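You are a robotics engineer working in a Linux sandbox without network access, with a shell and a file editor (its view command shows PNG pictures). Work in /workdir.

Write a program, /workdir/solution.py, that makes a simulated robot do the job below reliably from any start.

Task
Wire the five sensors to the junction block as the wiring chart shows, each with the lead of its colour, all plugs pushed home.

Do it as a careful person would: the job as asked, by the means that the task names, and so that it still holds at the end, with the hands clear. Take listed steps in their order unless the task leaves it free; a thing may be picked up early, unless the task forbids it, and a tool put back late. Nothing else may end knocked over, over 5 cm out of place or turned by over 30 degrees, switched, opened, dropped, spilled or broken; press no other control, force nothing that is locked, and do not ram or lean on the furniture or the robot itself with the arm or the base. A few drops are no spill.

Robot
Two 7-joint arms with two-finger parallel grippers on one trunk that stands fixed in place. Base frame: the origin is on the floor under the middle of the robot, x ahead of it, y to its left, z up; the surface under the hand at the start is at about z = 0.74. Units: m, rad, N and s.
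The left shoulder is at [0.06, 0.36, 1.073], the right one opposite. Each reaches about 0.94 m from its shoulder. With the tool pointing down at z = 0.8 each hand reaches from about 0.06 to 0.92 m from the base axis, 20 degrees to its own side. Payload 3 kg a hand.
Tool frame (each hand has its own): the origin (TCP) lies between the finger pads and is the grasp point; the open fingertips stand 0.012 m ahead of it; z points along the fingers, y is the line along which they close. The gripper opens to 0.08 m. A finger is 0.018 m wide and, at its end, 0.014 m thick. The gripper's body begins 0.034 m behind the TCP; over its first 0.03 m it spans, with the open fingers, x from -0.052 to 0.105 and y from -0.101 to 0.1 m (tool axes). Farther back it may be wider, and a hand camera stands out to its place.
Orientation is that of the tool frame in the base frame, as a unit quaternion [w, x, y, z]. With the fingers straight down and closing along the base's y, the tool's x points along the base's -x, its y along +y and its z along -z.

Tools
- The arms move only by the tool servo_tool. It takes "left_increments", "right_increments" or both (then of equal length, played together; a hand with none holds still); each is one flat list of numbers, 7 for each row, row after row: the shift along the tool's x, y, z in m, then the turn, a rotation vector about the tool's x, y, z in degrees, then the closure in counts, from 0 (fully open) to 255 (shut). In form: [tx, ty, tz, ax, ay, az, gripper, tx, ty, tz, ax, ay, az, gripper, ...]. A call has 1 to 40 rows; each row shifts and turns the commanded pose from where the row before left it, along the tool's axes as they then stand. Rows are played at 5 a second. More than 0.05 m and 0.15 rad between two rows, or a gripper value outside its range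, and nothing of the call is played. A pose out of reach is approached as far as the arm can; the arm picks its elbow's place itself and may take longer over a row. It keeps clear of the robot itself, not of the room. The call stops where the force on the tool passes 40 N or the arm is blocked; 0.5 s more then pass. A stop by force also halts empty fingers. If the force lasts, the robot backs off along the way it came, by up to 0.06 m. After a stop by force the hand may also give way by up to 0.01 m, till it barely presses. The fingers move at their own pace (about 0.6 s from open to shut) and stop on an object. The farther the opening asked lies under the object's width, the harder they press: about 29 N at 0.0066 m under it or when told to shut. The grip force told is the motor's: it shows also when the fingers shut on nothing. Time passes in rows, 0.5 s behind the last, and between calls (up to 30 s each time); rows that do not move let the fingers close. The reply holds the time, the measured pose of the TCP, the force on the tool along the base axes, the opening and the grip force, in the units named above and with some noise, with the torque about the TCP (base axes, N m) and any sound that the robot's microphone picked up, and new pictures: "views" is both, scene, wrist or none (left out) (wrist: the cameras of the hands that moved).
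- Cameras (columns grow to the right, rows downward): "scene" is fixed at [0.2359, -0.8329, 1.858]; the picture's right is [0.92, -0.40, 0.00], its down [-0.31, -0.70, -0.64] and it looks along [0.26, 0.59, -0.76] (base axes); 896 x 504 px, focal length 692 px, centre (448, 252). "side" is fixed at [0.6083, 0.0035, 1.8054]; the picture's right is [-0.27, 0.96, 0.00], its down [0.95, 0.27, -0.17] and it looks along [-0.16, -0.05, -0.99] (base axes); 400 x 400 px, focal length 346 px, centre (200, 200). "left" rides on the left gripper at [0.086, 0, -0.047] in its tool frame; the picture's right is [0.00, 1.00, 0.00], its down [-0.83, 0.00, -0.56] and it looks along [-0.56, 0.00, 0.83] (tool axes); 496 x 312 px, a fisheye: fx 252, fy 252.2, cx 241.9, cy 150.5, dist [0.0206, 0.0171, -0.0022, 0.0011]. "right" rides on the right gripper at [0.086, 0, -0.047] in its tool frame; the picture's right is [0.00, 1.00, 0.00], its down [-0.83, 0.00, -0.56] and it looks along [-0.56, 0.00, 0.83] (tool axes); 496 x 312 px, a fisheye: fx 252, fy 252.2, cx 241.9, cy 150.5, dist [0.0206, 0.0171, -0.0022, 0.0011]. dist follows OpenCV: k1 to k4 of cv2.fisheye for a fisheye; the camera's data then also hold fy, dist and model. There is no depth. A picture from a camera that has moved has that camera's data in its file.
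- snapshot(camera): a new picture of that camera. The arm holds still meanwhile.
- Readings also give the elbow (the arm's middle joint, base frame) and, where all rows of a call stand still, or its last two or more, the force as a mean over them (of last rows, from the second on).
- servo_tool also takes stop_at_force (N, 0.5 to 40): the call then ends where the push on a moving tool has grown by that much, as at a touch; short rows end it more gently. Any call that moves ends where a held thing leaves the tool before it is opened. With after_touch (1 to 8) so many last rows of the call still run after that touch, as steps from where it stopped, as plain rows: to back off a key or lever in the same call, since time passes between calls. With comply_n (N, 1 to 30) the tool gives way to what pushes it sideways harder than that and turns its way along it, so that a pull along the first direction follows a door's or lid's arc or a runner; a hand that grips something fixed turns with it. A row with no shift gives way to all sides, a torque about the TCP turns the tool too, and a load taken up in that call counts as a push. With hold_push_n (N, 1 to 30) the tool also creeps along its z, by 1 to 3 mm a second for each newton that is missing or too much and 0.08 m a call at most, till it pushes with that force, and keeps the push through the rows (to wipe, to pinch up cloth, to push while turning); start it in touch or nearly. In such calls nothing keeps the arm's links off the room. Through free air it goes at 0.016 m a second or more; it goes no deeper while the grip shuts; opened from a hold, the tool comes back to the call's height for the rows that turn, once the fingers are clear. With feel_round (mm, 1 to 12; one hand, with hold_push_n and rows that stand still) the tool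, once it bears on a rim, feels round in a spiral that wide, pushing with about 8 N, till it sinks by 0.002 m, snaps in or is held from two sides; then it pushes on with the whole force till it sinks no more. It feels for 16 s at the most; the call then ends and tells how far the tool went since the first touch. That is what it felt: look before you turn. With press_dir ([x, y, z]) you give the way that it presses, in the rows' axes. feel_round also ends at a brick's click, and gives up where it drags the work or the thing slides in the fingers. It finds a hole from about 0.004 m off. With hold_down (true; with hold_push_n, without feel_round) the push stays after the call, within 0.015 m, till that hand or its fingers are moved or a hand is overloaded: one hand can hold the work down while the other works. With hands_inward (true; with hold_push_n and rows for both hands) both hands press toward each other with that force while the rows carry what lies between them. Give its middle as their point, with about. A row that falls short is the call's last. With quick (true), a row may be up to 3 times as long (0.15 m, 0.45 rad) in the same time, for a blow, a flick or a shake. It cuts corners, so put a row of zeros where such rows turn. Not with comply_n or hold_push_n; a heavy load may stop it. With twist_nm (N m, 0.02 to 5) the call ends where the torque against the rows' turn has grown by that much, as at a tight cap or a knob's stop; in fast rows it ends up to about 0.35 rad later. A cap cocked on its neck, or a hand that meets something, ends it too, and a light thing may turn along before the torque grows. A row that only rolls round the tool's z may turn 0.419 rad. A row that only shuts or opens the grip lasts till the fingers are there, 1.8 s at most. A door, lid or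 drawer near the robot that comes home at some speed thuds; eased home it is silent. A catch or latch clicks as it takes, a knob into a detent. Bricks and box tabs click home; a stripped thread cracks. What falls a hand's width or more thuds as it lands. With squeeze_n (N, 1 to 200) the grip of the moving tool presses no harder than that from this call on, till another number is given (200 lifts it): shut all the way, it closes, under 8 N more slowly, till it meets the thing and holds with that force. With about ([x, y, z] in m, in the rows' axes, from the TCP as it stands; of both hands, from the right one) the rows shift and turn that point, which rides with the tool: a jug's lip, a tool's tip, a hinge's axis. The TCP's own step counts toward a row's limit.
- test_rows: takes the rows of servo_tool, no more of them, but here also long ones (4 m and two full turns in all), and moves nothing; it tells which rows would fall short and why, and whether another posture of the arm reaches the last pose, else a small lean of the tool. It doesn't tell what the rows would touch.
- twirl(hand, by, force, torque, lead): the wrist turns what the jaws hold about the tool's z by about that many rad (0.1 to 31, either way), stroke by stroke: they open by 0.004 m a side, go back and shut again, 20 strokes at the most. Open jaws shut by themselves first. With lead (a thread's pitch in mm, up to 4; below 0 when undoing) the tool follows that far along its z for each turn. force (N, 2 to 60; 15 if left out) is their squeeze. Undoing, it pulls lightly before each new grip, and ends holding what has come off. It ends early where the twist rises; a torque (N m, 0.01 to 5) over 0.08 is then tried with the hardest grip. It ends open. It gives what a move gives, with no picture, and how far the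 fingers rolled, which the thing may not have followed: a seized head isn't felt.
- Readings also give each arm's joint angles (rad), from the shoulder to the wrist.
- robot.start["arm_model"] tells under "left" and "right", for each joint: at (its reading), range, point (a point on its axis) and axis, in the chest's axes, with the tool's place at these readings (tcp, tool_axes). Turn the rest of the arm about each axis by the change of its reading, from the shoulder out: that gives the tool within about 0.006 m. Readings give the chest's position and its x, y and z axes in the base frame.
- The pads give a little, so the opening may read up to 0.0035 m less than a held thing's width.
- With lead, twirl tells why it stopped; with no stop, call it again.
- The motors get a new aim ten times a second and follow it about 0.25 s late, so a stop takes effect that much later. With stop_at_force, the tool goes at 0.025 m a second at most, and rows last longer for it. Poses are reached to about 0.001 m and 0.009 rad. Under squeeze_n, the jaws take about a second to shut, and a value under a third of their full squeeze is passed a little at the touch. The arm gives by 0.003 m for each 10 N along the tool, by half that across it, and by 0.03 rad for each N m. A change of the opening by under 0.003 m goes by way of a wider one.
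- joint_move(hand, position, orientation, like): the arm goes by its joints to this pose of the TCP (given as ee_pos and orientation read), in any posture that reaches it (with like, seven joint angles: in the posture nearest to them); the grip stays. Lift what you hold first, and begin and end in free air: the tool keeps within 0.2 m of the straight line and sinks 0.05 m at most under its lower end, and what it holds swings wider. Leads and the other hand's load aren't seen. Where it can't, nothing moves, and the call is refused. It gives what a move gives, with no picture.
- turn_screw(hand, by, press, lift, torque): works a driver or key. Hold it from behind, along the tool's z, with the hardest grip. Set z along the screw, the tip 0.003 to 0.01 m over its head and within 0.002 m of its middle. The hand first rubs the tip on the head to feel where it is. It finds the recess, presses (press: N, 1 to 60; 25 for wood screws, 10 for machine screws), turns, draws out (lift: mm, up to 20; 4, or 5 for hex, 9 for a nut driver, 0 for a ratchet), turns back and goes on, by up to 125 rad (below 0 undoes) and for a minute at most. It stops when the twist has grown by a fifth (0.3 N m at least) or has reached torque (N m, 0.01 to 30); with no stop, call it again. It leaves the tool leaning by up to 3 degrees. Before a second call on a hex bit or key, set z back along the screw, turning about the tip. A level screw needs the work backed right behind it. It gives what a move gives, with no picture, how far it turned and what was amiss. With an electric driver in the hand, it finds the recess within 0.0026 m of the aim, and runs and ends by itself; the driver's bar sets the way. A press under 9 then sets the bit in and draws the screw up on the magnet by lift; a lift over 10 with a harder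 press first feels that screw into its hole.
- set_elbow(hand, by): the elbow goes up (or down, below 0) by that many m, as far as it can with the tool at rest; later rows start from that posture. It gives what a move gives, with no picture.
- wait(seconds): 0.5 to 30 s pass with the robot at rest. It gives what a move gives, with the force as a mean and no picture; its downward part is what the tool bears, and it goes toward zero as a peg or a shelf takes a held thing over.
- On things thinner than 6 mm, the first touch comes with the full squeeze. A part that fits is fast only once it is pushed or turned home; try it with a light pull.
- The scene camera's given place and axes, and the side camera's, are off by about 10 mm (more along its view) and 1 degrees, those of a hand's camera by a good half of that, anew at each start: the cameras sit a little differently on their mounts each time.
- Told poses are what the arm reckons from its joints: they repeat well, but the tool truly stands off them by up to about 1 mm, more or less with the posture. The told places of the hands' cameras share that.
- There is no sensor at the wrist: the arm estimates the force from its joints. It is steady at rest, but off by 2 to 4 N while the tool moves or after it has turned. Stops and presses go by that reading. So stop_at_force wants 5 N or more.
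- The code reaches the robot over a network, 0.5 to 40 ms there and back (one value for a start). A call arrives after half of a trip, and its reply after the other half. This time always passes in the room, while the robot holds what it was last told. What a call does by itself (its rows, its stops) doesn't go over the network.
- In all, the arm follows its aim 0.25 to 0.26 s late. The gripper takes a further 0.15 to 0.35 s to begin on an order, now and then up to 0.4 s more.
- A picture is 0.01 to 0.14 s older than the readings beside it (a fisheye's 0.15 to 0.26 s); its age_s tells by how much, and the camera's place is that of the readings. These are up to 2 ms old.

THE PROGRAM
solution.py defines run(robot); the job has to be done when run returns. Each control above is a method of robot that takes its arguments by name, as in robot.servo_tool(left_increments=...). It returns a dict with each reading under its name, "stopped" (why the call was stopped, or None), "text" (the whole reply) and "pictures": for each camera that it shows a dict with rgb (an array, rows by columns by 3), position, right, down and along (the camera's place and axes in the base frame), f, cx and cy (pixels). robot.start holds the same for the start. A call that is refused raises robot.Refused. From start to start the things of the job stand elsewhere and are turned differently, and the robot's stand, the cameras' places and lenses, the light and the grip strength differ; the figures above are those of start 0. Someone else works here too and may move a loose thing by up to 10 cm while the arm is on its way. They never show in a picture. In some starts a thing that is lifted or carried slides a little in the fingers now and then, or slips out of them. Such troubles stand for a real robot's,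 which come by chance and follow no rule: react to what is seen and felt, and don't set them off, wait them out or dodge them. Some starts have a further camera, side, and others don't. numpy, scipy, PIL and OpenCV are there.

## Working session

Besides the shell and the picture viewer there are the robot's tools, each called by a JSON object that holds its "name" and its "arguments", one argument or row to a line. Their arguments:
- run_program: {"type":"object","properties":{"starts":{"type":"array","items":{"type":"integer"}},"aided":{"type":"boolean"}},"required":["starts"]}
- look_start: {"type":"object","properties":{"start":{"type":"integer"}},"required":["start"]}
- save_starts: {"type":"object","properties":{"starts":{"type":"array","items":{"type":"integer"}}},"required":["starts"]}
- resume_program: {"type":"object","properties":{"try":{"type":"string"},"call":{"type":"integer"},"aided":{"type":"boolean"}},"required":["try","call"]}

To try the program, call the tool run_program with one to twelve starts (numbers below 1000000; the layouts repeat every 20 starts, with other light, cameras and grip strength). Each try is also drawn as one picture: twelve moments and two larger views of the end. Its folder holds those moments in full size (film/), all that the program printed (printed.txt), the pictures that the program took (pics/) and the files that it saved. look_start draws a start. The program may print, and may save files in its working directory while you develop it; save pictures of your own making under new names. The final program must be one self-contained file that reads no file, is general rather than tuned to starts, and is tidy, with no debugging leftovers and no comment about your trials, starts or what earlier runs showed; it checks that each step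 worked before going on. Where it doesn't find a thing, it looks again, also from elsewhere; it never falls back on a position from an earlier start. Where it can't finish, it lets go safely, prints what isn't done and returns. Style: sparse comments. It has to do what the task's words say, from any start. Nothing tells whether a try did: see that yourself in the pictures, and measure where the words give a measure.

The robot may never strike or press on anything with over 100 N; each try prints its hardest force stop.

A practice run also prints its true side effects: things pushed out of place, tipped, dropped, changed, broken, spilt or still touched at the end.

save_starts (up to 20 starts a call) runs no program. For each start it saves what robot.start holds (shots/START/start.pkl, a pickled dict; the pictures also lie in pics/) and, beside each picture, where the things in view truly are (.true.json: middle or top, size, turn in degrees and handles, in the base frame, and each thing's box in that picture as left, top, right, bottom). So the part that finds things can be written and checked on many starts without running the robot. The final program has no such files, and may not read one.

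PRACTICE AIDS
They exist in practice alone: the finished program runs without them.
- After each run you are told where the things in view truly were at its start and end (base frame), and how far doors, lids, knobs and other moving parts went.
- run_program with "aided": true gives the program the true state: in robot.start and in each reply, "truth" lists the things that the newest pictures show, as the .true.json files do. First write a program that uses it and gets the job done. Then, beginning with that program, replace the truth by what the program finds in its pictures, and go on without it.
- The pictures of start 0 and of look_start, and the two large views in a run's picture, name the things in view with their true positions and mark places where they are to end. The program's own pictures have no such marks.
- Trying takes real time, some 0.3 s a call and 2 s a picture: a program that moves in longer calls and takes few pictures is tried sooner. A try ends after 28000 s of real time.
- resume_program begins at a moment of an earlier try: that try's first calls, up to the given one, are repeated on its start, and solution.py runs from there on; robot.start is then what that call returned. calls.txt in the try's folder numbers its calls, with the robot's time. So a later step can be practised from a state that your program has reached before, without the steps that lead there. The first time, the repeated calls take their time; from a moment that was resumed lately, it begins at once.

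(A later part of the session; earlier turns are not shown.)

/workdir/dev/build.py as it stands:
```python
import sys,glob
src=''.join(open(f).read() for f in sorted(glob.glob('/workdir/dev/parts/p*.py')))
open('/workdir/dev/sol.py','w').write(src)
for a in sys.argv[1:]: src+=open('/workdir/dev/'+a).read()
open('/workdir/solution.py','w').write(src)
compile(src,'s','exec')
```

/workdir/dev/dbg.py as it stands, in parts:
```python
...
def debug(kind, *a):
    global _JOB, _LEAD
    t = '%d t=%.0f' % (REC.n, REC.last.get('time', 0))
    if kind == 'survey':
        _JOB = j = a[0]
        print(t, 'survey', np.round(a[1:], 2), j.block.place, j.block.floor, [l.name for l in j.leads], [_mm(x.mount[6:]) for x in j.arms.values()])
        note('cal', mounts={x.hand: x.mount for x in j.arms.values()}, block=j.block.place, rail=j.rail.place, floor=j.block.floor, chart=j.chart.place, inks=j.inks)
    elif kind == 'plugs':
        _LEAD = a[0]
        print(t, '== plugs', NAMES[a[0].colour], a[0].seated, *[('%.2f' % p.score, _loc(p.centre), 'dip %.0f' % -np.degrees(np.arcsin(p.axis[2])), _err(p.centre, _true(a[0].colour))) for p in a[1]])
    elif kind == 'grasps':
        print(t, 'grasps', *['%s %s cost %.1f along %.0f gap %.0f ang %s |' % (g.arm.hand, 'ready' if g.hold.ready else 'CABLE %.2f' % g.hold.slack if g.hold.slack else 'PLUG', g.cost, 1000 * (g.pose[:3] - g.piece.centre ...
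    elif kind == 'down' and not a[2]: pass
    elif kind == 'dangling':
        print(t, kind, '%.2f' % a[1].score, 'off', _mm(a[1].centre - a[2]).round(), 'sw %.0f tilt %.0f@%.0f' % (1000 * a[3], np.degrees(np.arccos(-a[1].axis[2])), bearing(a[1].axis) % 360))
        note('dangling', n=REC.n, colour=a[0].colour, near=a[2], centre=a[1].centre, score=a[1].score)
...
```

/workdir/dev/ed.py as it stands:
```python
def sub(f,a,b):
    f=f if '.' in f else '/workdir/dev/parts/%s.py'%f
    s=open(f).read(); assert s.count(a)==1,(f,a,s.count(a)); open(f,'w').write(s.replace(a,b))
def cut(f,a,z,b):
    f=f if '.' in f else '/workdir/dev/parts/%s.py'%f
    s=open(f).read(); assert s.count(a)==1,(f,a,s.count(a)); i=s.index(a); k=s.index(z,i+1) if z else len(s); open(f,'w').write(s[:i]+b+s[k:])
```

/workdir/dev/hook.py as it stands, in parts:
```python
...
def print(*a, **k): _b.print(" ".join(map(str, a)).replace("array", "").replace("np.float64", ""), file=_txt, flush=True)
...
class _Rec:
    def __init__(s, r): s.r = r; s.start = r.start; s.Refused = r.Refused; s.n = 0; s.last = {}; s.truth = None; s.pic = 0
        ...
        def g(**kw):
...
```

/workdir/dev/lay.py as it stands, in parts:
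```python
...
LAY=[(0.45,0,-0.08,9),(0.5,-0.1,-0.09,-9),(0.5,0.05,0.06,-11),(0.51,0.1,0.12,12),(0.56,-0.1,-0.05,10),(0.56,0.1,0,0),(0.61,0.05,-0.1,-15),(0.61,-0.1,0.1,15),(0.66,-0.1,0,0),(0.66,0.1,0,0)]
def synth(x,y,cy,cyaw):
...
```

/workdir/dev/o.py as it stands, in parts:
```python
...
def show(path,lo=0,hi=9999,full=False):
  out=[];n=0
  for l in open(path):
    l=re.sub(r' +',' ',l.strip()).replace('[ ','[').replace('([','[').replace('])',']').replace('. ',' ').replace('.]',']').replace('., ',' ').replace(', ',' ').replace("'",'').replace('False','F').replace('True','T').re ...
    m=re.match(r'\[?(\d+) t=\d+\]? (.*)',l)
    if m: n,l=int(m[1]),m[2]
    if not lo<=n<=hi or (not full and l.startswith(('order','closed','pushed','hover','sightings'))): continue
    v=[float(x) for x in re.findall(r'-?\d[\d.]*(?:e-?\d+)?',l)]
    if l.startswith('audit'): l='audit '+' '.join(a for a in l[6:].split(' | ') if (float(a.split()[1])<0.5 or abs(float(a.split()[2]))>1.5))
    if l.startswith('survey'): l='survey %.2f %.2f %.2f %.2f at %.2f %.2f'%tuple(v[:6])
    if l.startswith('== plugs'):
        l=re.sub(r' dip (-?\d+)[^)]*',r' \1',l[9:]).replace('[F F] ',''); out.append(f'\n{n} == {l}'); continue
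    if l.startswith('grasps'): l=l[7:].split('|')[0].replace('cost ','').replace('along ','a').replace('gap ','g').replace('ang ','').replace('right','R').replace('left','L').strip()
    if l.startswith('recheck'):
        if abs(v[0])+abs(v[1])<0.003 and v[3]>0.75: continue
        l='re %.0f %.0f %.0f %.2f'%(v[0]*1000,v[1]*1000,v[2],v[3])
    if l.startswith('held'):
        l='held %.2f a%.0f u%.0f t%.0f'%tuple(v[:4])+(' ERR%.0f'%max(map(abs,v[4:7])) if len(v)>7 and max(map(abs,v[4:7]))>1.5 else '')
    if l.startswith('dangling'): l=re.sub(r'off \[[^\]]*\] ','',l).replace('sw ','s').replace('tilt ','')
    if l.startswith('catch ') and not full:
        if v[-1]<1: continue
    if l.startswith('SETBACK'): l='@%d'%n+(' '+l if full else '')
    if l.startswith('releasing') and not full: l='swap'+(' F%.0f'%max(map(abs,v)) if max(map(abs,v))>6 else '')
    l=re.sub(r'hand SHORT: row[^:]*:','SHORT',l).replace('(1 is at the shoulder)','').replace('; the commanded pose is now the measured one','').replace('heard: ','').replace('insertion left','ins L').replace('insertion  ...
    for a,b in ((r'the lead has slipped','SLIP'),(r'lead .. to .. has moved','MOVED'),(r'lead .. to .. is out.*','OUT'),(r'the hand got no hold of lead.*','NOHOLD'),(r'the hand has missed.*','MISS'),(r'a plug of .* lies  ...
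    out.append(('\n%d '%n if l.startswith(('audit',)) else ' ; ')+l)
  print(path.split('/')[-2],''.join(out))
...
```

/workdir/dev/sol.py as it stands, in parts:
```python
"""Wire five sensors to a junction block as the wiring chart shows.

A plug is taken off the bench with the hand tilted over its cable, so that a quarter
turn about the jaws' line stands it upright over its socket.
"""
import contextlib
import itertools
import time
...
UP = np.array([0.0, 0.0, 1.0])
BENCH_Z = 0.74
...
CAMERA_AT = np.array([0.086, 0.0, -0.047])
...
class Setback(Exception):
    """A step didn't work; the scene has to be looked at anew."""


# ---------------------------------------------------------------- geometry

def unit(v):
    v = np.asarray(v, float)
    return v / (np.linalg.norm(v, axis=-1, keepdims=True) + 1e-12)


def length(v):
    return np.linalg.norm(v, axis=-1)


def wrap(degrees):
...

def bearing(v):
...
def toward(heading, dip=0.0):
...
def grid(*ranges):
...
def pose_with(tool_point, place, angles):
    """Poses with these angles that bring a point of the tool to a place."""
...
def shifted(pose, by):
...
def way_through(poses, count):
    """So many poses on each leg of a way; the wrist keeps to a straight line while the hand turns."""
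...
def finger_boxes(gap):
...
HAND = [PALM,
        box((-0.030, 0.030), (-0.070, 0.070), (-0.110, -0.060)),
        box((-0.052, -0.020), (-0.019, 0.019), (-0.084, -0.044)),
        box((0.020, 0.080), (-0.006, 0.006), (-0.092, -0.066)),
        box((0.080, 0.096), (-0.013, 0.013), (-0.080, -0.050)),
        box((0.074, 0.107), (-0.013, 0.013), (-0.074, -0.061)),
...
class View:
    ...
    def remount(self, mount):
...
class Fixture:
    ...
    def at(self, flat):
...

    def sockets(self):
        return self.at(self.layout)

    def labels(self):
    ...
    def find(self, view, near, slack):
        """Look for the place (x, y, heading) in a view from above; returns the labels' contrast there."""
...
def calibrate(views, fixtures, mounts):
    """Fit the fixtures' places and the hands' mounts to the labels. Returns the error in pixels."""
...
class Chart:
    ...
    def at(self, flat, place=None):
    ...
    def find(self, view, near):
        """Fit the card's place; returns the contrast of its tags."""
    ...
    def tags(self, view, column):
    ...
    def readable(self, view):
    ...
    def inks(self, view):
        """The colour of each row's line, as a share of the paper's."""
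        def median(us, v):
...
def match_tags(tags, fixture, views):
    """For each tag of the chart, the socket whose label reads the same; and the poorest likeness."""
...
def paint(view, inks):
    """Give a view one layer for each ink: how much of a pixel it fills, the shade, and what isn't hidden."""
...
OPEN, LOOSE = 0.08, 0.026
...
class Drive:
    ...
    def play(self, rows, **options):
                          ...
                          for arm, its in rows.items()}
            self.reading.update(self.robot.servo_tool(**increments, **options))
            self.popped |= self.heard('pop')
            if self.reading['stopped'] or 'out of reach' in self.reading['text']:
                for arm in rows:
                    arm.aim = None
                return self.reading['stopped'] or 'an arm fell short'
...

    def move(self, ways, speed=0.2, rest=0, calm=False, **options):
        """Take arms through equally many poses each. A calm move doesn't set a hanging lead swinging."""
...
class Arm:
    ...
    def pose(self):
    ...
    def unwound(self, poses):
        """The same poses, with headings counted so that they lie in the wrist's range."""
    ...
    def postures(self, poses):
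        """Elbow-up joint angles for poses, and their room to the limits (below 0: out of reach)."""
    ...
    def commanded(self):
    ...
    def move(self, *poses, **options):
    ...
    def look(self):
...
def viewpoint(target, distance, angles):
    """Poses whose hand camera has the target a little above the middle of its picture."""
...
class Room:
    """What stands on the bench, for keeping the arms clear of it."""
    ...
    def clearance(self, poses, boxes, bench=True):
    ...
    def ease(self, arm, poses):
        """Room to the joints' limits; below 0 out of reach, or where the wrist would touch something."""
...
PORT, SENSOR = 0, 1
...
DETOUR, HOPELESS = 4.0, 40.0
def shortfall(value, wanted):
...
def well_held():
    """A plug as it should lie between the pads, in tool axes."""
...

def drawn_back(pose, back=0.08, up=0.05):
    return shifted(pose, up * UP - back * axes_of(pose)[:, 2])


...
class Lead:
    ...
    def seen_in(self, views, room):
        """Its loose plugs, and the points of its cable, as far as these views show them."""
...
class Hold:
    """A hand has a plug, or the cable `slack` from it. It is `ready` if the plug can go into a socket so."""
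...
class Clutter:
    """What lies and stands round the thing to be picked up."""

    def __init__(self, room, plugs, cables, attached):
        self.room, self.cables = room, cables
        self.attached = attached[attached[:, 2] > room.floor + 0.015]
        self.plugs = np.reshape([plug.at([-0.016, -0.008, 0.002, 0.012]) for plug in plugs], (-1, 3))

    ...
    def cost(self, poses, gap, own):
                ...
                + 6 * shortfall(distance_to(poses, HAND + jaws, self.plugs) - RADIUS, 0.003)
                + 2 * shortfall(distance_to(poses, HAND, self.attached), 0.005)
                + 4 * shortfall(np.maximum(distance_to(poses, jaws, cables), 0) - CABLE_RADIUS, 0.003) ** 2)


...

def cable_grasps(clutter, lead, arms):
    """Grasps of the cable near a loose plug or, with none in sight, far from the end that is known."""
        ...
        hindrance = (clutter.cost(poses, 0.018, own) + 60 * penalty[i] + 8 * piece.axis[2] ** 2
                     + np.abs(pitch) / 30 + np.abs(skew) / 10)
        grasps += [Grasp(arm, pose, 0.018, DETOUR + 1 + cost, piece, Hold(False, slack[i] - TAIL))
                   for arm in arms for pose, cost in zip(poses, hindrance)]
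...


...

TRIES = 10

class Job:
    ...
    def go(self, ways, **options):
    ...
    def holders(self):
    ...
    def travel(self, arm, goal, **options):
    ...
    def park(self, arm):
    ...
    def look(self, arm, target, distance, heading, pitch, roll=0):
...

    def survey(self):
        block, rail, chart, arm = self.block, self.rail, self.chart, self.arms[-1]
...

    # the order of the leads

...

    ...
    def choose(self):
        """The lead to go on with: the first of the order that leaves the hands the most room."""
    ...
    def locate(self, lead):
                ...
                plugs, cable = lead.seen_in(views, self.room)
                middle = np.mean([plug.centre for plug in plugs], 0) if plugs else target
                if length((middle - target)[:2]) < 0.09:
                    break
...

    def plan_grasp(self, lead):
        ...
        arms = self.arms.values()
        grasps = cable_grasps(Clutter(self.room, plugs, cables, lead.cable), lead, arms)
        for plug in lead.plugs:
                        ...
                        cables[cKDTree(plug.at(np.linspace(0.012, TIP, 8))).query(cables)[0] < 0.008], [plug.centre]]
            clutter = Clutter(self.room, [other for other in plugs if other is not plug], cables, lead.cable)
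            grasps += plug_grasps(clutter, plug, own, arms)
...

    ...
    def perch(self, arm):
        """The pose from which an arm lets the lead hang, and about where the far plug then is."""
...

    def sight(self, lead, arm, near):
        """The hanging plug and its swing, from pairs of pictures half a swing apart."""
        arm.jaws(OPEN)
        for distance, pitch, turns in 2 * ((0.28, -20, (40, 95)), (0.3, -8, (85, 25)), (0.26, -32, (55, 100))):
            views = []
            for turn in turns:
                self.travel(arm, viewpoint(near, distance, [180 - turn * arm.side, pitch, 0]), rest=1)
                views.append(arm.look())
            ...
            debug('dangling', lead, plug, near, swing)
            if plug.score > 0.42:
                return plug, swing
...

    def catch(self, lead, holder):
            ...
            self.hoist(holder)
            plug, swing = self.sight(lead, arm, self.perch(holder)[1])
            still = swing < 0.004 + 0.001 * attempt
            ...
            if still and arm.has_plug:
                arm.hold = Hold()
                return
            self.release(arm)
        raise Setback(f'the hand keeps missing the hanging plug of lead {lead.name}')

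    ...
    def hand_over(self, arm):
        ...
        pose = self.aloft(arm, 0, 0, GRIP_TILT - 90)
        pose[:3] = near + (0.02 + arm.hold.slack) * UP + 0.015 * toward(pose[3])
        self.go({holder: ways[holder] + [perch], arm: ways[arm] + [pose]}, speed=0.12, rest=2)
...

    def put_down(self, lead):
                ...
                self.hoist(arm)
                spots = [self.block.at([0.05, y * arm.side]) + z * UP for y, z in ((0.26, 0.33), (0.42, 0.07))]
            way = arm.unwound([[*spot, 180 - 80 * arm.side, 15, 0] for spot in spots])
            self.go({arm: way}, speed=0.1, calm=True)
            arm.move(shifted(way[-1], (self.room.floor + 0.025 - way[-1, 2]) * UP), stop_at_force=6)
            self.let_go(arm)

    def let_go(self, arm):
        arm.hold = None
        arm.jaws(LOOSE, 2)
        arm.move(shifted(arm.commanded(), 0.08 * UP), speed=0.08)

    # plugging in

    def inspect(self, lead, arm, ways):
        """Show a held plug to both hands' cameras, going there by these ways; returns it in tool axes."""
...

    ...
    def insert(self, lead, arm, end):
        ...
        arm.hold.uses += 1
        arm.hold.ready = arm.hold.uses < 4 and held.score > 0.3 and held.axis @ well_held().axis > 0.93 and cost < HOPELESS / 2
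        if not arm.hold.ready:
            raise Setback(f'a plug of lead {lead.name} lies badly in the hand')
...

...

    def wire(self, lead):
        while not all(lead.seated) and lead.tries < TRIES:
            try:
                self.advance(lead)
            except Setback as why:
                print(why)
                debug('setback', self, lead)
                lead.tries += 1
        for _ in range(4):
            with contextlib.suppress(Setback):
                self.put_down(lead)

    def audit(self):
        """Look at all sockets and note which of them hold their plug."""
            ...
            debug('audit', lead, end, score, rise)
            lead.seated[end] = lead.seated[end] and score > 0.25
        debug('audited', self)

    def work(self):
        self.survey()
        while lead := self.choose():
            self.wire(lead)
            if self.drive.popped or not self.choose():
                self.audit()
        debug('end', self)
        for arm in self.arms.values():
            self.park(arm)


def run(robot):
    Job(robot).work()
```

View /workdir/v/a.png

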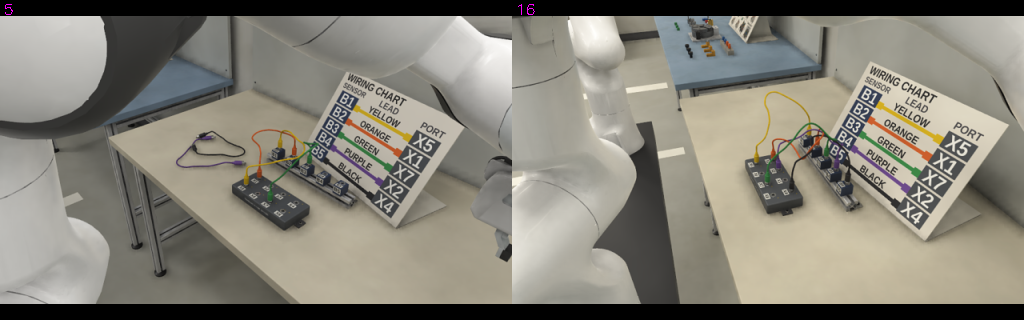

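```bash
cd /workdir/dev && cat > e.py <<'E'
from ed import *
cut('p1','"""Wire five','import contextlib','''"""Wire five sensors to a junction block as the wiring chart shows.

One hand picks a lead off the bench and lets it hang, and the other one catches the
hanging plug. Once both plugs lie well between the fingers, one hand pushes its plug
into the sensor and the other one into the port.
"""
''')
sub('p1','''    """A step didn't work; the scene has to be looked at anew."""
''','''    """A step didn't work; the scene has to be looked at anew."""


def worked(step, *arguments):
    try:
        step(*arguments)
        return True
    except Setback as why:
        print(f'Setback: {why}')
        return False
''')
sub('p4','''            self.reading.update(self.robot.servo_tool(**increments, **options))
''','''            try:
                self.reading.update(self.robot.servo_tool(**increments, **options))
            except self.robot.Refused as why:
                self.reading.update(stopped=f'refused: {why}', text='')
''')
# clutter and crossings
sub('p6','''    def __init__(self, room, plugs, cables, attached):
        self.room, self.cables = room, cables
        self.attached = attached[attached[:, 2] > room.floor + 0.015]
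''','''    def __init__(self, room, plugs, cables):
        self.room, self.cables = room, cables
        self.raised = cables[cables[:, 2] > room.floor + 0.015]
''')
sub('p6','HAND, self.attached)','HAND, self.raised)')
sub('p6','''def cable_grasps(clutter, lead, arms):''','''def scatter(cable, piece):
    """How far the points round a piece of cable stray from a single strand."""
    near = cable[length((cable - piece.centre)[:, :2]) < 0.022] - piece.centre
    along, aside = np.vander(near @ piece.axis, 3), near @ unit(np.cross(UP, piece.axis))
    return np.std(aside - along @ np.linalg.lstsq(along, aside, rcond=None)[0])


def cable_grasps(clutter, lead, arms):''')
sub('p6','''                     + np.abs(pitch) / 30 + np.abs(skew) / 10)
''','''                     + 10 * min(scatter(lead.cable, piece) / 0.003, 1) ** 2 + np.abs(pitch) / 30 + np.abs(skew) / 10)
''')
sub('p7','Clutter(self.room, plugs, cables, lead.cable)','Clutter(self.room, plugs, cables)')
sub('p7','if other is not plug], cables, lead.cable)','if other is not plug], cables)')
sub('p7','TRIES = 10','TRIES = 12')
# survey
cut('p7','    def survey(self):','    # the order of the leads','''    def find_fixtures(self, arm, shift):
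        """Look for block, rail and chart from high above; returns the view of the last two."""
        block, rail, chart = self.block, self.rail, self.chart
        self.park(self.arms[-arm.side])
        self.travel(arm, viewpoint(np.array([0.6, shift, BENCH_Z + 0.02]), 0.38, [180, 20, 0]), rest=1)
        if block.find(arm.look(), [0.6, shift, 0], 0.25) < 0.3:
            raise Setback('the junction block is not in sight')
        angles = grid([block.place[2] + 180], np.arange(-10, -31, -5), [0])
        poses = arm.unwound(viewpoint(block.at([0.25, shift / 3]) + 0.06 * UP, 0.38, angles))
        self.travel(arm, poses[np.argmax(np.minimum(arm.postures(poses)[1], 0.2))], rest=1)
        view = arm.look()
        if rail.find(view, block.beyond(0.16), 0.08) < 0.35 or chart.find(view, rail.beyond(0.1)) < 0.15:
            raise Setback('the sensors or the chart are not in sight')
        self.room = Room(block, rail, chart)
        return view

    def read_chart(self, views):
        """Learn from the chart which lead goes where; the views show the sockets' labels."""
        block, rail, chart = self.block, self.rail, self.chart
        middle, facing = chart.at([0, 0.15])[0], chart.place[2] + 180
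        for arm, distance in itertools.product((self.arms[1], self.arms[-1]), (0.34, 0.42)):
            self.park(self.arms[-arm.side])
            view = self.look(arm, middle, distance, facing, -20)
            value = chart.find(view, rail.beyond(0.1))
            if value < 0.4 or not chart.readable(view):
                debug('chart', value, chart.readable(view))
                continue
            sensors, first = match_tags(chart.tags(view, 0), rail, views)
            ports, second = match_tags(chart.tags(view, 1), block, views)
            if min(first, second) > 0.7:
                self.room, self.inks = Room(block, rail, chart), chart.inks(view)
                self.leads = [Lead(row, f'B{sensor + 1} to X{port + 1}', block.sockets()[port], rail.sockets()[sensor])
                              for row, (sensor, port) in enumerate(zip(sensors, ports))]
                debug('survey', self, value, first, second)
                return
        raise Setback('the wiring chart cannot be read')

    def survey(self, arm, shift):
        block, rail = self.block, self.rail
        views, scans = [self.find_fixtures(arm, shift)], []
        middle, facing = block.at([0.06, 0]), block.place[2] + 180
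        for arm in self.arms.values():
            self.park(self.arms[-arm.side])
            views += [self.look(arm, *spot) for spot in (
                (block.at([0, 0]), 0.15, facing, 20), (rail.at([-0.02, 0]), 0.17, facing, 10),
                (middle, 0.24, facing - arm.side * 85, 0), (middle, 0.3, facing, -15),
                (middle, 0.24, facing + arm.side * 75, -10))]
            scans.append(self.scan(block.at([0.02, 0.25 * arm.side]), 0.3))
        mounts = {arm.hand: arm.mount.copy() for arm in self.arms.values()}
        error = calibrate(views, [block, rail], mounts)
        debug('calibrated', error)
        if error > 0.4:
            raise Setback('the labels of the sockets are not seen well enough')
        for arm in self.arms.values():
            arm.mount, arm.aim = mounts[arm.hand], None
        self.read_chart(views)
        for scan in scans:
            for view in scan:
                view.remount(mounts[view.hand])
                paint(view, self.inks)
            for lead in self.leads:
                plugs, cable = lead.seen_in(scan, self.room)
                if sum(plug.score for plug in plugs) > sum(plug.score for plug in lead.plugs):
                    lead.plugs, lead.cable = plugs, cable

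''')
sub('p2','''    def sockets(self):''','''    def beyond(self, distance):
        return np.r_[self.at([distance, 0])[:2], self.place[2]]

    def sockets(self):''')
sub('dbg.py','''        print(t, 'survey', np.round(a[1:], 2),''','''        print(t, 'survey', np.round((_CAL,) + a[1:], 2),''')
sub('dbg.py','''    global _JOB, _LEAD
''','''    global _JOB, _LEAD, _CAL
''')
sub('dbg.py','''    elif kind == 'plugs':''','''    elif kind == 'calibrated': _CAL = a[0]
    elif kind == 'plugs':''')
# locate
sub('p7','''                middle = np.mean([plug.centre for plug in plugs], 0) if plugs else target
''','''                middle = np.median([plug.centre for plug in plugs] or (cable if len(cable) > 40 else [target]), 0)
''')
# sight
sub('p7','((0.28, -20, (40, 95)), (0.3, -8, (85, 25)), (0.26, -32, (55, 100)))','((0.28, -20, (40, 95)), (0.3, -27, (95, 50)), (0.26, -34, (55, 100)))')
sub('p7','''    def sight(self, lead, arm, near):
        """The hanging plug and its swing, from pairs of pictures half a swing apart."""
''','''    def sight(self, lead, holder):
        """The hanging plug and its swing, from pairs of pictures half a swing apart."""
        arm, (_, near) = self.arms[-holder.side], self.perch(holder)
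''')
sub('p7','''            views = []
            for turn in turns:
''','''            views, pitch = [], max(pitch - 60 * holder.hold.slack, -40)
            for turn in turns:
''')
sub('p7','self.sight(lead, arm, self.perch(holder)[1])','self.sight(lead, holder)')
sub('p7','if plug.score > 0.42:','if plug.score > max(0.42 - 4 * swing, 0.25):')
sub('p7','''                arm.hold = Hold()
                return
''','''                arm.hold = Hold()
                holder.hold.slack += max(plug.centre[2] - self.perch(holder)[1][2], 0)
                return
''')
sub('p7','near + (0.02 + arm.hold.slack) * UP','near + (0.02 + min(1.4 * arm.hold.slack, 0.14)) * UP')
sub('p7','''spots = [self.block.at([0.05, y * arm.side]) + z * UP for y, z in ((0.26, 0.33), (0.42, 0.07))]''','''spots = [self.block.at([x, y * arm.side]) + z * UP for x, y, z in ((0.05, 0.22, 0.32), (0.08, 0.44, 0.07))]''')
# inspect
cut('p7','    def inspect(self','        views = []\n        for pose in poses','''    def showing(self, lead, arm):
        """Two poses in which an arm shows a plug, well within the lead's length, and one to look at it from."""
        other, facing = self.arms[-arm.side], self.room.heading + 180
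        turn, rise = grid(np.arange(-60, 61, 15), (60, 53, 46)).T
        spots = lead.sockets[SENSOR] + 0.255 * toward(facing + turn, -rise)
        eyes = spots + 0.19 * toward(facing + 90 * arm.side, -38)
        poses = [arm.unwound(pose_with(0 * UP, spots, [facing - 15 * arm.side, -10, 32 * arm.side])),
                 arm.unwound(pose_with(0 * UP, spots, [facing + 18 * arm.side, -10, 24 * arm.side])),
                 other.unwound(pose_with(CAMERA_AT, eyes, [facing, 18, 45 * other.side]))]
        cost = np.abs(turn) / 100 - rise / 20
        cost += sum(5 * shortfall(self.room.ease(one, its), 0.35) for one, its in zip((arm, arm, other), poses))
        return [its[np.argmin(cost)] for its in poses]

    def inspect(self, lead, arm, ways):
        """Show a held plug to both hands' cameras, going there by these ways; returns it in tool axes."""
        other, (*poses, lookout) = self.arms[-arm.side], self.showing(lead, arm)
        self.go({arm: ways[arm] + [poses[0]], other: ways[other] + [lookout]}, speed=0.12)
''')
sub('p7','''        arm.hold.ready = arm.hold.uses < 4 and held.score > 0.3 and held.axis @ well_held().axis > 0.93 and cost < HOPELESS / 2
''','''        arm.hold.ready = arm.hold.uses < 4 and lies_well(held) and cost < HOPELESS / 2
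''')
sub('p6','''def drawn_back(''','''def lies_well(held):
    return held.score > 0.3 and held.axis @ well_held().axis > 0.95 and held.centre @ np.cross(held.axis, [0, 1, 0]) < 0.015


def drawn_back(''')
cut('p7','    def wire(self, lead):','    def audit(self):','''    def wire(self, lead):
        while not all(lead.seated) and lead.tries < TRIES:
            if not worked(self.advance, lead):
                debug('setback', self, lead)
                lead.tries += 1
        if not any(worked(self.put_down, lead) for _ in range(4)):
            for arm in self.holders():
                self.let_go(arm)

''')
sub('p7','''            arm.move(shifted(way[-1], (self.room.floor + 0.025 - way[-1, 2]) * UP), stop_at_force=6)
            self.let_go(arm)

    def let_go(self, arm):
        arm.hold = None
''','''            self.let_go(arm)

    def let_go(self, arm):
        """Open the hand as low down as it gets."""
        pose, arm.hold = arm.commanded(), None
        way = way_through([pose, shifted(pose, (self.room.floor - pose[2]) * UP)], 40)
        blocked = np.argmax(self.room.clearance(way, HAND + finger_boxes(LOOSE)) < 0.012)
        arm.move(way[max(blocked - 1, 0)], stop_at_force=6)
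''')
sub('p7','lead.seated[end] and score > 0.25','lead.seated[end] and score > 0.25 and rise < 0.0045')
cut('p7','    def work(self):',None,'''    def work(self):
        """Returns what isn't done."""
        if any(worked(self.survey, self.arms[side], shift) for side, shift in ((-1, 0), (1, 0.15), (-1, -0.15))):
            while lead := self.choose():
                self.wire(lead)
                if self.drive.popped or not self.choose():
                    any(worked(self.audit) for _ in range(2))
        debug('end', self)
        for arm in self.arms.values():
            self.park(arm)
        return [f'lead {lead.name}' for lead in self.leads if not all(lead.seated)] if self.leads else ['all five leads']


def run(robot):
    undone = Job(robot).work()
    print('Not done: ' + ', '.join(undone) if undone else 'All five sensors are wired.')
''')
sub('build.py','''for a in sys.argv[1:]:''','''if len(sys.argv)==1: src=''.join(l for l in src.splitlines(True) if not l.strip().startswith('debug('))
for a in sys.argv[1:]:''')
sub('o.py',"l=re.sub(r' +',' ',l.strip())","l=re.sub(r' +',' ',l.strip().replace('Setback: ',''))")
E
python3 e.py && python3 build.py hook.py dbg.py && cat > t.py <<'E'
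from lay import *
for L in LAY:
    j=synth(*L); o=[]
    for lead in j.leads[::2]:
        for arm in j.arms.values():
            P=j.showing(lead,arm); other=j.arms[-arm.side]; d=P[0][:3]-lead.sockets[1]
            o.append('%s%s %.0f/%.0f %.2f'%(lead.name[0],arm.hand[0],wrap(bearing(d)-180),np.degrees(np.arcsin(d[2]/.255)),min(j.room.ease(a,p[None])[0] for a,p in zip((arm,arm,other),P))))
    pd=[]
    for arm in j.arms.values():
        spots=[j.block.at([x, y * arm.side]) + z * UP for x, y, z in ((0.05, 0.22, 0.32), (0.08, 0.44, 0.07))]
        pd+=list(j.room.ease(arm,arm.unwound([[*spot, 180 - 80 * arm.side, 15, 0] for spot in spots])))
    print(L[:2],'|'.join(o),np.round(pd,2))
E
python3 t.py
```

```text
(0.45, 0) yr 0/60 0.46|yl 0/60 0.38|gr 0/60 0.40|gl 0/60 0.40|br 0/60 0.38|bl 0/60 0.46 [0.82 0.59 0.82 0.59]
(0.5, -0.1) yr 0/60 0.44|yl 0/60 0.44|gr 0/60 0.46|gl 0/60 0.48|br 0/60 0.45|bl 0/60 0.61 [0.88 0.65 1.14 0.74]
(0.5, 0.05) yr 0/60 0.54|yl 0/60 0.48|gr 0/60 0.45|gl 0/60 0.44|br 0/60 0.45|bl 0/60 0.46 [1.05 0.71 0.92 0.66]
(0.51, 0.1) yr 0/60 0.62|yl 0/60 0.48|gr 0/60 0.49|gl 0/60 0.47|br 0/60 0.45|bl 0/60 0.45 [1.17 0.75 0.91 0.66]
(0.56, -0.1) yr 0/60 0.50|yl 0/60 0.50|gr 0/60 0.51|gl 0/60 0.54|br 0/60 0.53|bl 0/60 0.68 [1.08 0.74 1.03 0.82]
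(0.56, 0.1) yr 0/60 0.68|yl 0/60 0.53|gr 0/60 0.54|gl 0/60 0.51|br 0/60 0.50|bl 0/60 0.50 [1.03 0.82 1.08 0.74]
(0.61, 0.05) yr 0/60 0.66|yl 15/60 0.38|gr 0/60 0.58|gl 0/60 0.55|br 0/60 0.55|bl 0/60 0.59 [0.92 0.87 1.07 0.84]
(0.61, -0.1) yr 0/60 0.56|yl 0/60 0.55|gr 0/60 0.51|gl 0/60 0.61|br 0/53 0.38|bl 0/60 0.61 [1.11 0.83 0.81 0.9 ]
(0.66, -0.1) yr 0/53 0.53|yl 0/53 0.49|gr 0/53 0.34|gl 0/53 0.56|br -15/46 0.31|bl 0/53 0.48 [0.88 0.91 0.52 0.96]
(0.66, 0.1) yr 0/53 0.48|yl 15/46 0.31|gr 0/53 0.56|gl 0/53 0.34|br 0/53 0.49|bl 0/53 0.53 [0.52 0.96 0.88 0.91]
```

{"name": "run_program", "arguments": {
  "starts": [5,1,2,3,4,6],
  "aided": true
}}

```text
start 5: the program ran to its end; ended at 849 s after 445 calls; force stops 0; side effects: none; picture: runs/018_start5/film.png
truly, at the start (base frame, m): yellow lead middle [0.722, -0.421, 0.743]; yellow plug middle [0.718, -0.306, 0.747], turned 167.0 degrees; yellow plug middle [0.765, -0.315, 0.747], turned -8.0 degrees; orange lead middle [0.542, 0.163, 0.743]; orange plug middle [0.564, 0.051, 0.747], turned -161.0 degrees; orange plug middle [0.608, 0.07, 0.747], turned 26.0 degrees; green lead middle [0.731, 0.218, 0.743]; green plug middle [0.763, 0.108, 0.747], turned 29.0 degrees; green plug middle [0.805, 0.131, 0.747], turned -159.0 degrees; purple lead middle [0.642, -0.456, 0.743]; purple plug middle [0.589, -0.355, 0.747], turned -167.0 degrees; purple plug middle [0.635, -0.342, 0.747], turned 17.0 degrees; black lead middle [0.724, 0.152, 0.746]; black plug middle [0.691, 0.046, 0.747], turned -12.0 degrees; black plug middle [0.738, 0.036, 0.747], turned -11.0 degrees
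truly, at the end (base frame, m): yellow lead middle [0.734, -0.036, 0.891]; yellow plug middle [0.633, -0.028, 0.787], turned -24.0 degrees; yellow plug middle [0.812, 0.02, 0.813], turned -98.0 degrees; orange lead middle [0.751, -0.058, 0.9]; orange plug middle [0.812, -0.04, 0.813], turned 101.0 degrees; orange plug middle [0.681, -0.027, 0.788], turned 148.0 degrees; green lead middle [0.729, -0.148, 0.887]; green plug middle [0.633, -0.124, 0.787], turned -82.0 degrees; green plug middle [0.812, -0.1, 0.813], turned -33.0 degrees; purple lead middle [0.77, -0.077, 0.879]; purple plug middle [0.682, -0.076, 0.788], turned -91.0 degrees; purple plug middle [0.812, -0.16, 0.813], turned 63.0 degrees; black lead middle [0.779, -0.144, 0.846]; black plug middle [0.683, -0.172, 0.787], turned 136.0 degrees; black plug middle [0.812, -0.22, 0.813], turned -122.0 degrees
444 t=844 seated 10 tries [0, 0, 0, 0, 0]

start 1: the program ran to its end; ended at 847 s after 440 calls; force stops 0; side effects: none; picture: runs/018_start1/film.png
truly, at the start (base frame, m): yellow lead middle [0.635, -0.322, 0.744]; yellow plug middle [0.666, -0.212, 0.747], turned -27.0 degrees; yellow plug middle [0.709, -0.235, 0.747], turned -30.0 degrees; orange lead middle [0.552, 0.188, 0.743]; orange plug middle [0.489, 0.095, 0.747], turned -14.0 degrees; orange plug middle [0.534, 0.075, 0.747], turned -20.0 degrees; green lead middle [0.772, 0.322, 0.743]; green plug middle [0.724, 0.218, 0.747], turned 164.0 degrees; green plug middle [0.771, 0.207, 0.747], turned 154.0 degrees; purple lead middle [0.627, -0.348, 0.746]; purple plug middle [0.54, -0.27, 0.748], turned 3.0 degrees; purple plug middle [0.583, -0.245, 0.747], turned 25.0 degrees; black lead middle [0.51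, 0.279, 0.744]; black plug middle [0.488, 0.165, 0.747], turned -179.0 degrees; black plug middle [0.556, 0.172, 0.747], turned -124.0 degrees; wiring chart middle [0.94, -0.129, 0.873], turned -98.0 degrees
truly, at the end (base frame, m): yellow lead middle [0.688, 0.01, 0.874]; yellow plug middle [0.582, 0.023, 0.787], turned 74.0 degrees; yellow plug middle [0.762, 0.071, 0.813], turned -120.0 degrees; orange lead middle [0.688, -0.022, 0.892]; orange plug middle [0.632, 0.022, 0.787], turned -110.0 degrees; orange plug middle [0.762, 0.011, 0.813], turned 116.0 degrees; green lead middle [0.676, -0.103, 0.881]; green plug middle [0.582, -0.074, 0.787], turned -82.0 degrees; green plug middle [0.762, -0.05, 0.813], turned -66.0 degrees; purple lead middle [0.746, -0.04, 0.828]; purple plug middle [0.632, -0.026, 0.787], turned -77.0 degrees; purple plug middle [0.762, -0.11, 0.813], turned 71.0 degrees; black lead middle [0.73, -0.089, 0.846]; black plug middle [0.632, -0.121, 0.787], turned 159.0 degrees; black plug middle [0.762, -0.169, 0.813], turned -87.0 degrees
438 t=842 seated 10 tries [0, 0, 0, 0, 1]

start 2: the program ran to its end; ended at 827 s after 431 calls; force stops 0; side effects: none; picture: runs/018_start2/film.png
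truly, at the start (base frame, m): yellow lead middle [0.71, -0.368, 0.743]; yellow plug middle [0.661, -0.265, 0.747], turned -169.0 degrees; yellow plug middle [0.708, -0.253, 0.747], turned 15.0 degrees; orange lead middle [0.577, 0.202, 0.745]; orange plug middle [0.501, 0.118, 0.747], turned -43.0 degrees; orange plug middle [0.545, 0.091, 0.747], turned -21.0 degrees; green lead middle [0.751, 0.265, 0.743]; green plug middle [0.704, 0.161, 0.747], turned 164.0 degrees; green plug middle [0.751, 0.151, 0.747], turned 154.0 degrees; purple lead middle [0.624, -0.473, 0.743]; purple plug middle [0.59, -0.363, 0.747], turned -178.0 degrees; purple plug middle [0.638, -0.359, 0.747], turned 7.0 degrees; black lead middle [0.56, 0.207, 0.745]; black plug middle [0.598, 0.099, 0.748], turned -62.0 degrees; black plug middle [0.649, 0.131, 0.748], turned -100.0 degrees
truly, at the end (base frame, m): yellow lead middle [0.685, -0.043, 0.882]; yellow plug middle [0.582, -0.028, 0.787], turned -24.0 degrees; yellow plug middle [0.762, 0.02, 0.813], turned -102.0 degrees; orange lead middle [0.709, -0.085, 0.876]; orange plug middle [0.762, -0.039, 0.813], turned 118.0 degrees; orange plug middle [0.632, -0.028, 0.787], turned -172.0 degrees; green lead middle [0.679, -0.151, 0.885]; green plug middle [0.582, -0.124, 0.787], turned -87.0 degrees; green plug middle [0.762, -0.1, 0.813], turned -64.0 degrees; purple lead middle [0.722, -0.068, 0.867]; purple plug middle [0.631, -0.076, 0.787], turned -81.0 degrees; purple plug middle [0.762, -0.159, 0.814], turned 61.0 degrees; black lead middle [0.685, -0.193, 0.898]; black plug middle [0.762, -0.22, 0.813], turned -116.0 degrees; black plug middle [0.632, -0.172, 0.787], turned 124.0 degrees
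429 t=820 seated 10 tries [0, 0, 0, 0, 0]

start 3: the program ran to its end; ended at 809 s after 419 calls; force stops 0; side effects: none; picture: runs/018_start3/film.png
truly, at the start (base frame, m): yellow lead middle [0.779, -0.275, 0.743]; yellow plug middle [0.708, -0.185, 0.747], turned -156.0 degrees; yellow plug middle [0.751, -0.164, 0.747], turned 29.0 degrees; orange lead middle [0.515, 0.422, 0.743]; orange plug middle [0.547, 0.312, 0.747], turned -155.0 degrees; orange plug middle [0.585, 0.334, 0.747], turned 27.0 degrees; green lead middle [0.688, 0.353, 0.744]; green plug middle [0.715, 0.244, 0.747], turned 24.0 degrees; green plug middle [0.755, 0.259, 0.747], turned 24.0 degrees; purple lead middle [0.58, -0.244, 0.743]; purple plug middle [0.559, -0.132, 0.747], turned 176.0 degrees; purple plug middle [0.607, -0.133, 0.747], turned 1.0 degrees; black lead middle [0.628, 0.335, 0.744]; black plug middle [0.579, 0.231, 0.747], turned -15.0 degrees; black plug middle [0.626, 0.221, 0.747], turned -15.0 degrees
truly, at the end (base frame, m): yellow lead middle [0.687, 0.114, 0.888]; yellow plug middle [0.582, 0.122, 0.787], turned -9.0 degrees; yellow plug middle [0.762, 0.17, 0.813], turned -98.0 degrees; orange lead middle [0.701, 0.064, 0.88]; orange plug middle [0.762, 0.11, 0.813], turned 114.0 degrees; orange plug middle [0.632, 0.122, 0.787], turned -178.0 degrees; green lead middle [0.676, 0.001, 0.887]; green plug middle [0.762, 0.05, 0.813], turned 105.0 degrees; green plug middle [0.582, 0.026, 0.787], turned 128.0 degrees; purple lead middle [0.712, 0.063, 0.885]; purple plug middle [0.762, -0.01, 0.813], turned -131.0 degrees; purple plug middle [0.632, 0.074, 0.787], turned 66.0 degrees; black lead middle [0.697, -0.05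, 0.901]; black plug middle [0.762, -0.07, 0.813], turned -24.0 degrees; black plug middle [0.633, -0.022, 0.787], turned -150.0 degrees
417 t=802 seated 10 tries [0, 0, 0, 0, 0]

start 4: the program ran to its end; ended at 836 s after 435 calls; force stops 0; side effects: none; picture: runs/018_start4/film.png
truly, at the start (base frame, m): yellow lead middle [0.509, -0.47, 0.743]; yellow plug middle [0.545, -0.362, 0.747], turned 147.0 degrees; yellow plug middle [0.587, -0.386, 0.747], turned -28.0 degrees; orange lead middle [0.345, 0.2, 0.742]; orange plug middle [0.378, 0.091, 0.747], turned -151.0 degrees; orange plug middle [0.419, 0.114, 0.747], turned -151.0 degrees; green lead middle [0.694, 0.237, 0.743]; green plug middle [0.641, 0.136, 0.747], turned 160.0 degrees; green plug middle [0.687, 0.122, 0.747], turned 150.0 degrees; purple lead middle [0.612, -0.356, 0.747]; purple plug middle [0.561, -0.256, 0.747], turned -165.0 degrees; purple plug middle [0.607, -0.242, 0.747], turned -165.0 degrees; black lead middle [0.542, 0.173, 0.743]; black plug middle [0.531, 0.059, 0.747], turned -177.0 degrees; black plug middle [0.579, 0.065, 0.747], turned 173.0 degrees; wiring chart middle [0.861, -0.193, 0.873], turned -99.0 degrees
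truly, at the end (base frame, m): yellow lead middle [0.572, -0.005, 0.897]; yellow plug middle [0.662, 0.019, 0.814], turned -170.0 degrees; yellow plug middle [0.482, -0.028, 0.787], turned -30.0 degrees; orange lead middle [0.602, -0.081, 0.886]; orange plug middle [0.662, -0.04, 0.813], turned 60.0 degrees; orange plug middle [0.532, -0.028, 0.787], turned -180.0 degrees; green lead middle [0.58, -0.132, 0.896]; green plug middle [0.482, -0.123, 0.787], turned -79.0 degrees; green plug middle [0.662, -0.1, 0.813], turned -82.0 degrees; purple lead middle [0.61, -0.085, 0.891]; purple plug middle [0.662, -0.16, 0.813], turned 27.0 degrees; purple plug middle [0.532, -0.076, 0.787], turned 99.0 degrees; black lead middle [0.61, -0.148, 0.88]; black plug middle [0.533, -0.172, 0.788], turned 178.0 degrees; black plug middle [0.662, -0.22, 0.813], turned -80.0 degrees
432 t=828 seated 10 tries [0, 0, 0, 0, 0]

start 6: the program ran to its end; ended at 728 s after 381 calls; force stops 0; side effects: none; picture: runs/018_start6/film.png
truly, at the start (base frame, m): yellow lead middle [0.502, -0.362, 0.745]; yellow plug middle [0.538, -0.255, 0.747], turned -67.0 degrees; yellow plug middle [0.581, -0.277, 0.747], turned -76.0 degrees; orange lead middle [0.353, 0.262, 0.743]; orange plug middle [0.366, 0.149, 0.747], turned -161.0 degrees; orange plug middle [0.412, 0.164, 0.747], turned -164.0 degrees; green lead middle [0.765, 0.311, 0.743]; green plug middle [0.687, 0.227, 0.747], turned 145.0 degrees; green plug middle [0.728, 0.202, 0.747], turned 135.0 degrees; purple lead middle [0.543, -0.273, 0.743]; purple plug middle [0.547, -0.158, 0.747], turned 10.0 degrees; purple plug middle [0.594, -0.17, 0.747], turned -10.0 degrees; black lead middle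 [0.521, 0.292, 0.743]; black plug middle [0.5, 0.18, 0.747], turned 178.0 degrees; black plug middle [0.548, 0.181, 0.747], turned 168.0 degrees; wiring chart middle [0.87, -0.113, 0.873], turned -102.0 degrees
truly, at the end (base frame, m): yellow lead middle [0.567, 0.104, 0.888]; yellow plug middle [0.662, 0.12, 0.813], turned -64.0 degrees; yellow plug middle [0.483, 0.072, 0.788], turned 37.0 degrees; orange lead middle [0.599, 0.029, 0.893]; orange plug middle [0.662, 0.06, 0.813], turned 89.0 degrees; orange plug middle [0.533, 0.072, 0.787], turned 155.0 degrees; green lead middle [0.566, -0.024, 0.899]; green plug middle [0.482, -0.024, 0.787], turned -113.0 degrees; green plug middle [0.662, 0.0, 0.813], turned 72.0 degrees; purple lead middle [0.589, -0.002, 0.897]; purple plug middle [0.532, 0.024, 0.787], turned -66.0 degrees; purple plug middle [0.662, -0.06, 0.813], turned 67.0 degrees; black lead middle [0.6, -0.09, 0.903]; black plug middle [0.662, -0.12, 0.813], turned -25.0 degrees; black plug middle [0.532, -0.072, 0.787], turned -163.0 degrees
379 t=724 seated 10 tries [0, 0, 0, 0, 0]
```

```bash
cd /workdir/dev; cat > q.py <<'E'
"""Only the unusual things of each try."""
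import sys,re,glob,io,contextlib
from o import show
for p in sorted(glob.glob(f'/workdir/runs/{sys.argv[1]}/out.txt')):
    b=io.StringIO()
    with contextlib.redirect_stdout(b): show(p)
    for line in b.getvalue().splitlines():
        out=[]
        for l in line.split(' ; '):
            v=[float(x) for x in re.findall(r'-?\d[\d.]*(?:e-?\d+)?',l)]
            if '==' in l: l=re.sub(r' \[[^\]]*\] -?[01]\)',')',l); l=re.sub(r'== (\w)\w+',r'\1',l)
            if l.startswith('dang'): l='d' if v[0]>0.45 and v[2]<30 else l
            if l.startswith('c ['): l='c' if abs(v[0]+9)<6 and abs(v[1])<8 and abs(v[2]+7)<5 else 's' if v[2]<-30 and abs(v[0]+9)<25 else l
            if l.startswith('held') and v[0]>0.4 and -12<v[1]<-4 and 5<v[2]<13 and 38<v[3]<52 and 'ERR' not in l: continue
            if l.startswith('ins') and v[-1]<3: l=l[4]
            if l=='snap': l='+'
            if re.match('[LR] (ready|CABLE|PLUG)',l): l=re.sub(r' a-?\d+ g.*','',l)
            out.append(l)
        s=' '.join(out); s=re.sub(r'(?<=\b[dcsLR+]) (?=[dcsLR+]( |$))','',s)
        print(s[:int(sys.argv[2]) if len(sys.argv)>2 else 500],end=' || ' if 'END' not in s else '\n')
E
python3 q.py '018_*'
```

```text
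018_start1  survey 0.09 0.56 0.93 0.98 at 0.61 -0.05 || 47 p (0.60 [-67 -221 7] 3) (0.59) R ready 3.0 dcR+ L+ || 102 b (0.65) (0.62) L PLUG 8.2 re -1 7 2 0.48 MOVED @104 || 111 b (0.67) (0.61) L PLUG 8.5 re -0 2 -1 0.67 dsdc swap dang 0.44 s35 5@349 cd catch l [65 -48 4] 1.5 cR+ L+ || 207 g (0.62) (0.61) L CABLE 0.04 6.5 dsdc swap dsdc held 0.40 a-7 u9 t43 L+ R+ || 303 o (0.64) (0.62) L ready 0.0 dcL+ R+ || 358 y (0.61) (0.60) R ready 4.1 dsd catch l [75 -48 4] 1.0 c held 0.50 a-10 u10 t38 L+ held 0.38 a-3 u8 t44 R+ || 438 audit  END 10 438 t=842 All five sensors are wired.
018_start2  survey 0.09 0.55 0.96 0.95 at 0.61 -0.10 || 48 p (0.68) (0.66) R ready 1.5 dc [-40 5 -64] dc held 0.51 a-12 u8 t43 R+ held 0.54 a-12 u12 t46 L+ || 116 b (0.67) (0.67) R ready 3.2 dsdcR+ L+ || 185 g (0.64) (0.63) L CABLE 0.04 6.5 dsdc swap dc [-43 38 -64] dcL+ R+ || 281 o (0.66) (0.66) L ready 0.0 dsdcL+ R+ || 349 y (0.68) (0.67) R ready 0.0 dsdcL+ R+ || 429 audit g1+ 0.62 -2.0 END 10 429 t=820 All five sensors are wired.
018_start3  survey 0.09 0.60 0.95 0.99 at 0.61 0.05 || 47 p (0.65) (0.65) R PLUG 8.6 dc swap dcL+ R+ || 117 b (0.69) (0.67) L ready 0.0 dsdcR+ L+ || 185 g (0.66) (0.66 [155 195 7] -4) L CABLE 0.12 11.0 dsdc swap dsdcL+ R+ || 281 o (0.67) (0.66) L ready 0.0 dcL+ R+ || 337 y (0.63) (0.63) R ready 0.0 dang 0.27 s53 7@206 sdcL+ R+ || 417 audit  END 10 417 t=802 All five sensors are wired.
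018_start4  survey 0.10 0.58 0.91 0.97 at 0.51 -0.10 || 48 p (0.62) (0.62) R CABLE 0.04 6.7 dsdc swap F7 dc held 0.42 a-4 u9 t44 R+ L+ || 131 b (0.62) (0.61) L ready 2.6 dsdcR+ held 0.42 a-3 u8 t49 L+ || 199 g (0.62) (0.60) L CABLE 0.06 7.7 dsdc swap F13 dcL+ R+ || 281 o (0.64) (0.63) L PLUG 4.7 re -1 3 2 0.65 dsdc swap dcL+ R+ || 364 y (0.54) (0.53) R ready 0.0 dc held 0.44 a-9 u9 t44 ERR2 L+ R+ || 432 audit y1+ 0.51 -2.0 o1+ 0.53 2.5 b0+ 0.51 2.0 END 10 432 t=828 All five sensors are wired.
018_start5  survey 0.10 0.54 0.94 0.96 at 0.66 -0.10 || 48 p (0.64) (0.63) R ready 1.7 dsdcR+ L+ || 116 b (0.64) (0.51 [82 144 7] -2) L PLUG 6.2 dsd catch r [295 -48 -10] 1.3 c swap d catch l [125 -58 16] 1.2 cR+ L+ || 198 g (0.65) (0.65) L CABLE 0.07 7.8 dsdc swap F7 dang 0.43 s42 12@215 c [-41 29 -78] dcL+ held 0.42 a-9 u9 t44 ERR2 R+ || 294 o (0.65) (0.65) R ready 2.0 dsdcL+ R+ || 363 y (0.64) (0.62) R ready 0.0 dsdcL+ held 0.40 a-7 u9 t46 R+ || 444 audit b1+ 0.56 -2.0 END 10 444 t=844 All five sensors are wired.
018_start6  survey 0.11 0.59 0.96 0.98 at 0.51 -0.00 || 49 p (0.66) (0.65) R ready 0.0 dcR+ L+ || 104 b (0.68) (0.67) L ready 0.0 dsdcR+ L+ || 173 g (0.68) (0.67) L ready 0.0 dc [-12 -3 -14] L+ held 0.58 a-15 u10 t46 R+ || 227 o (0.69) (0.69) R ready 2.0 dsdcL+ R+ || 297 y (0.65) (0.64) L ready 2.0 dsdcL+ R+ || 379 audit  END 10 379 t=724 All five sensors are wired.
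```

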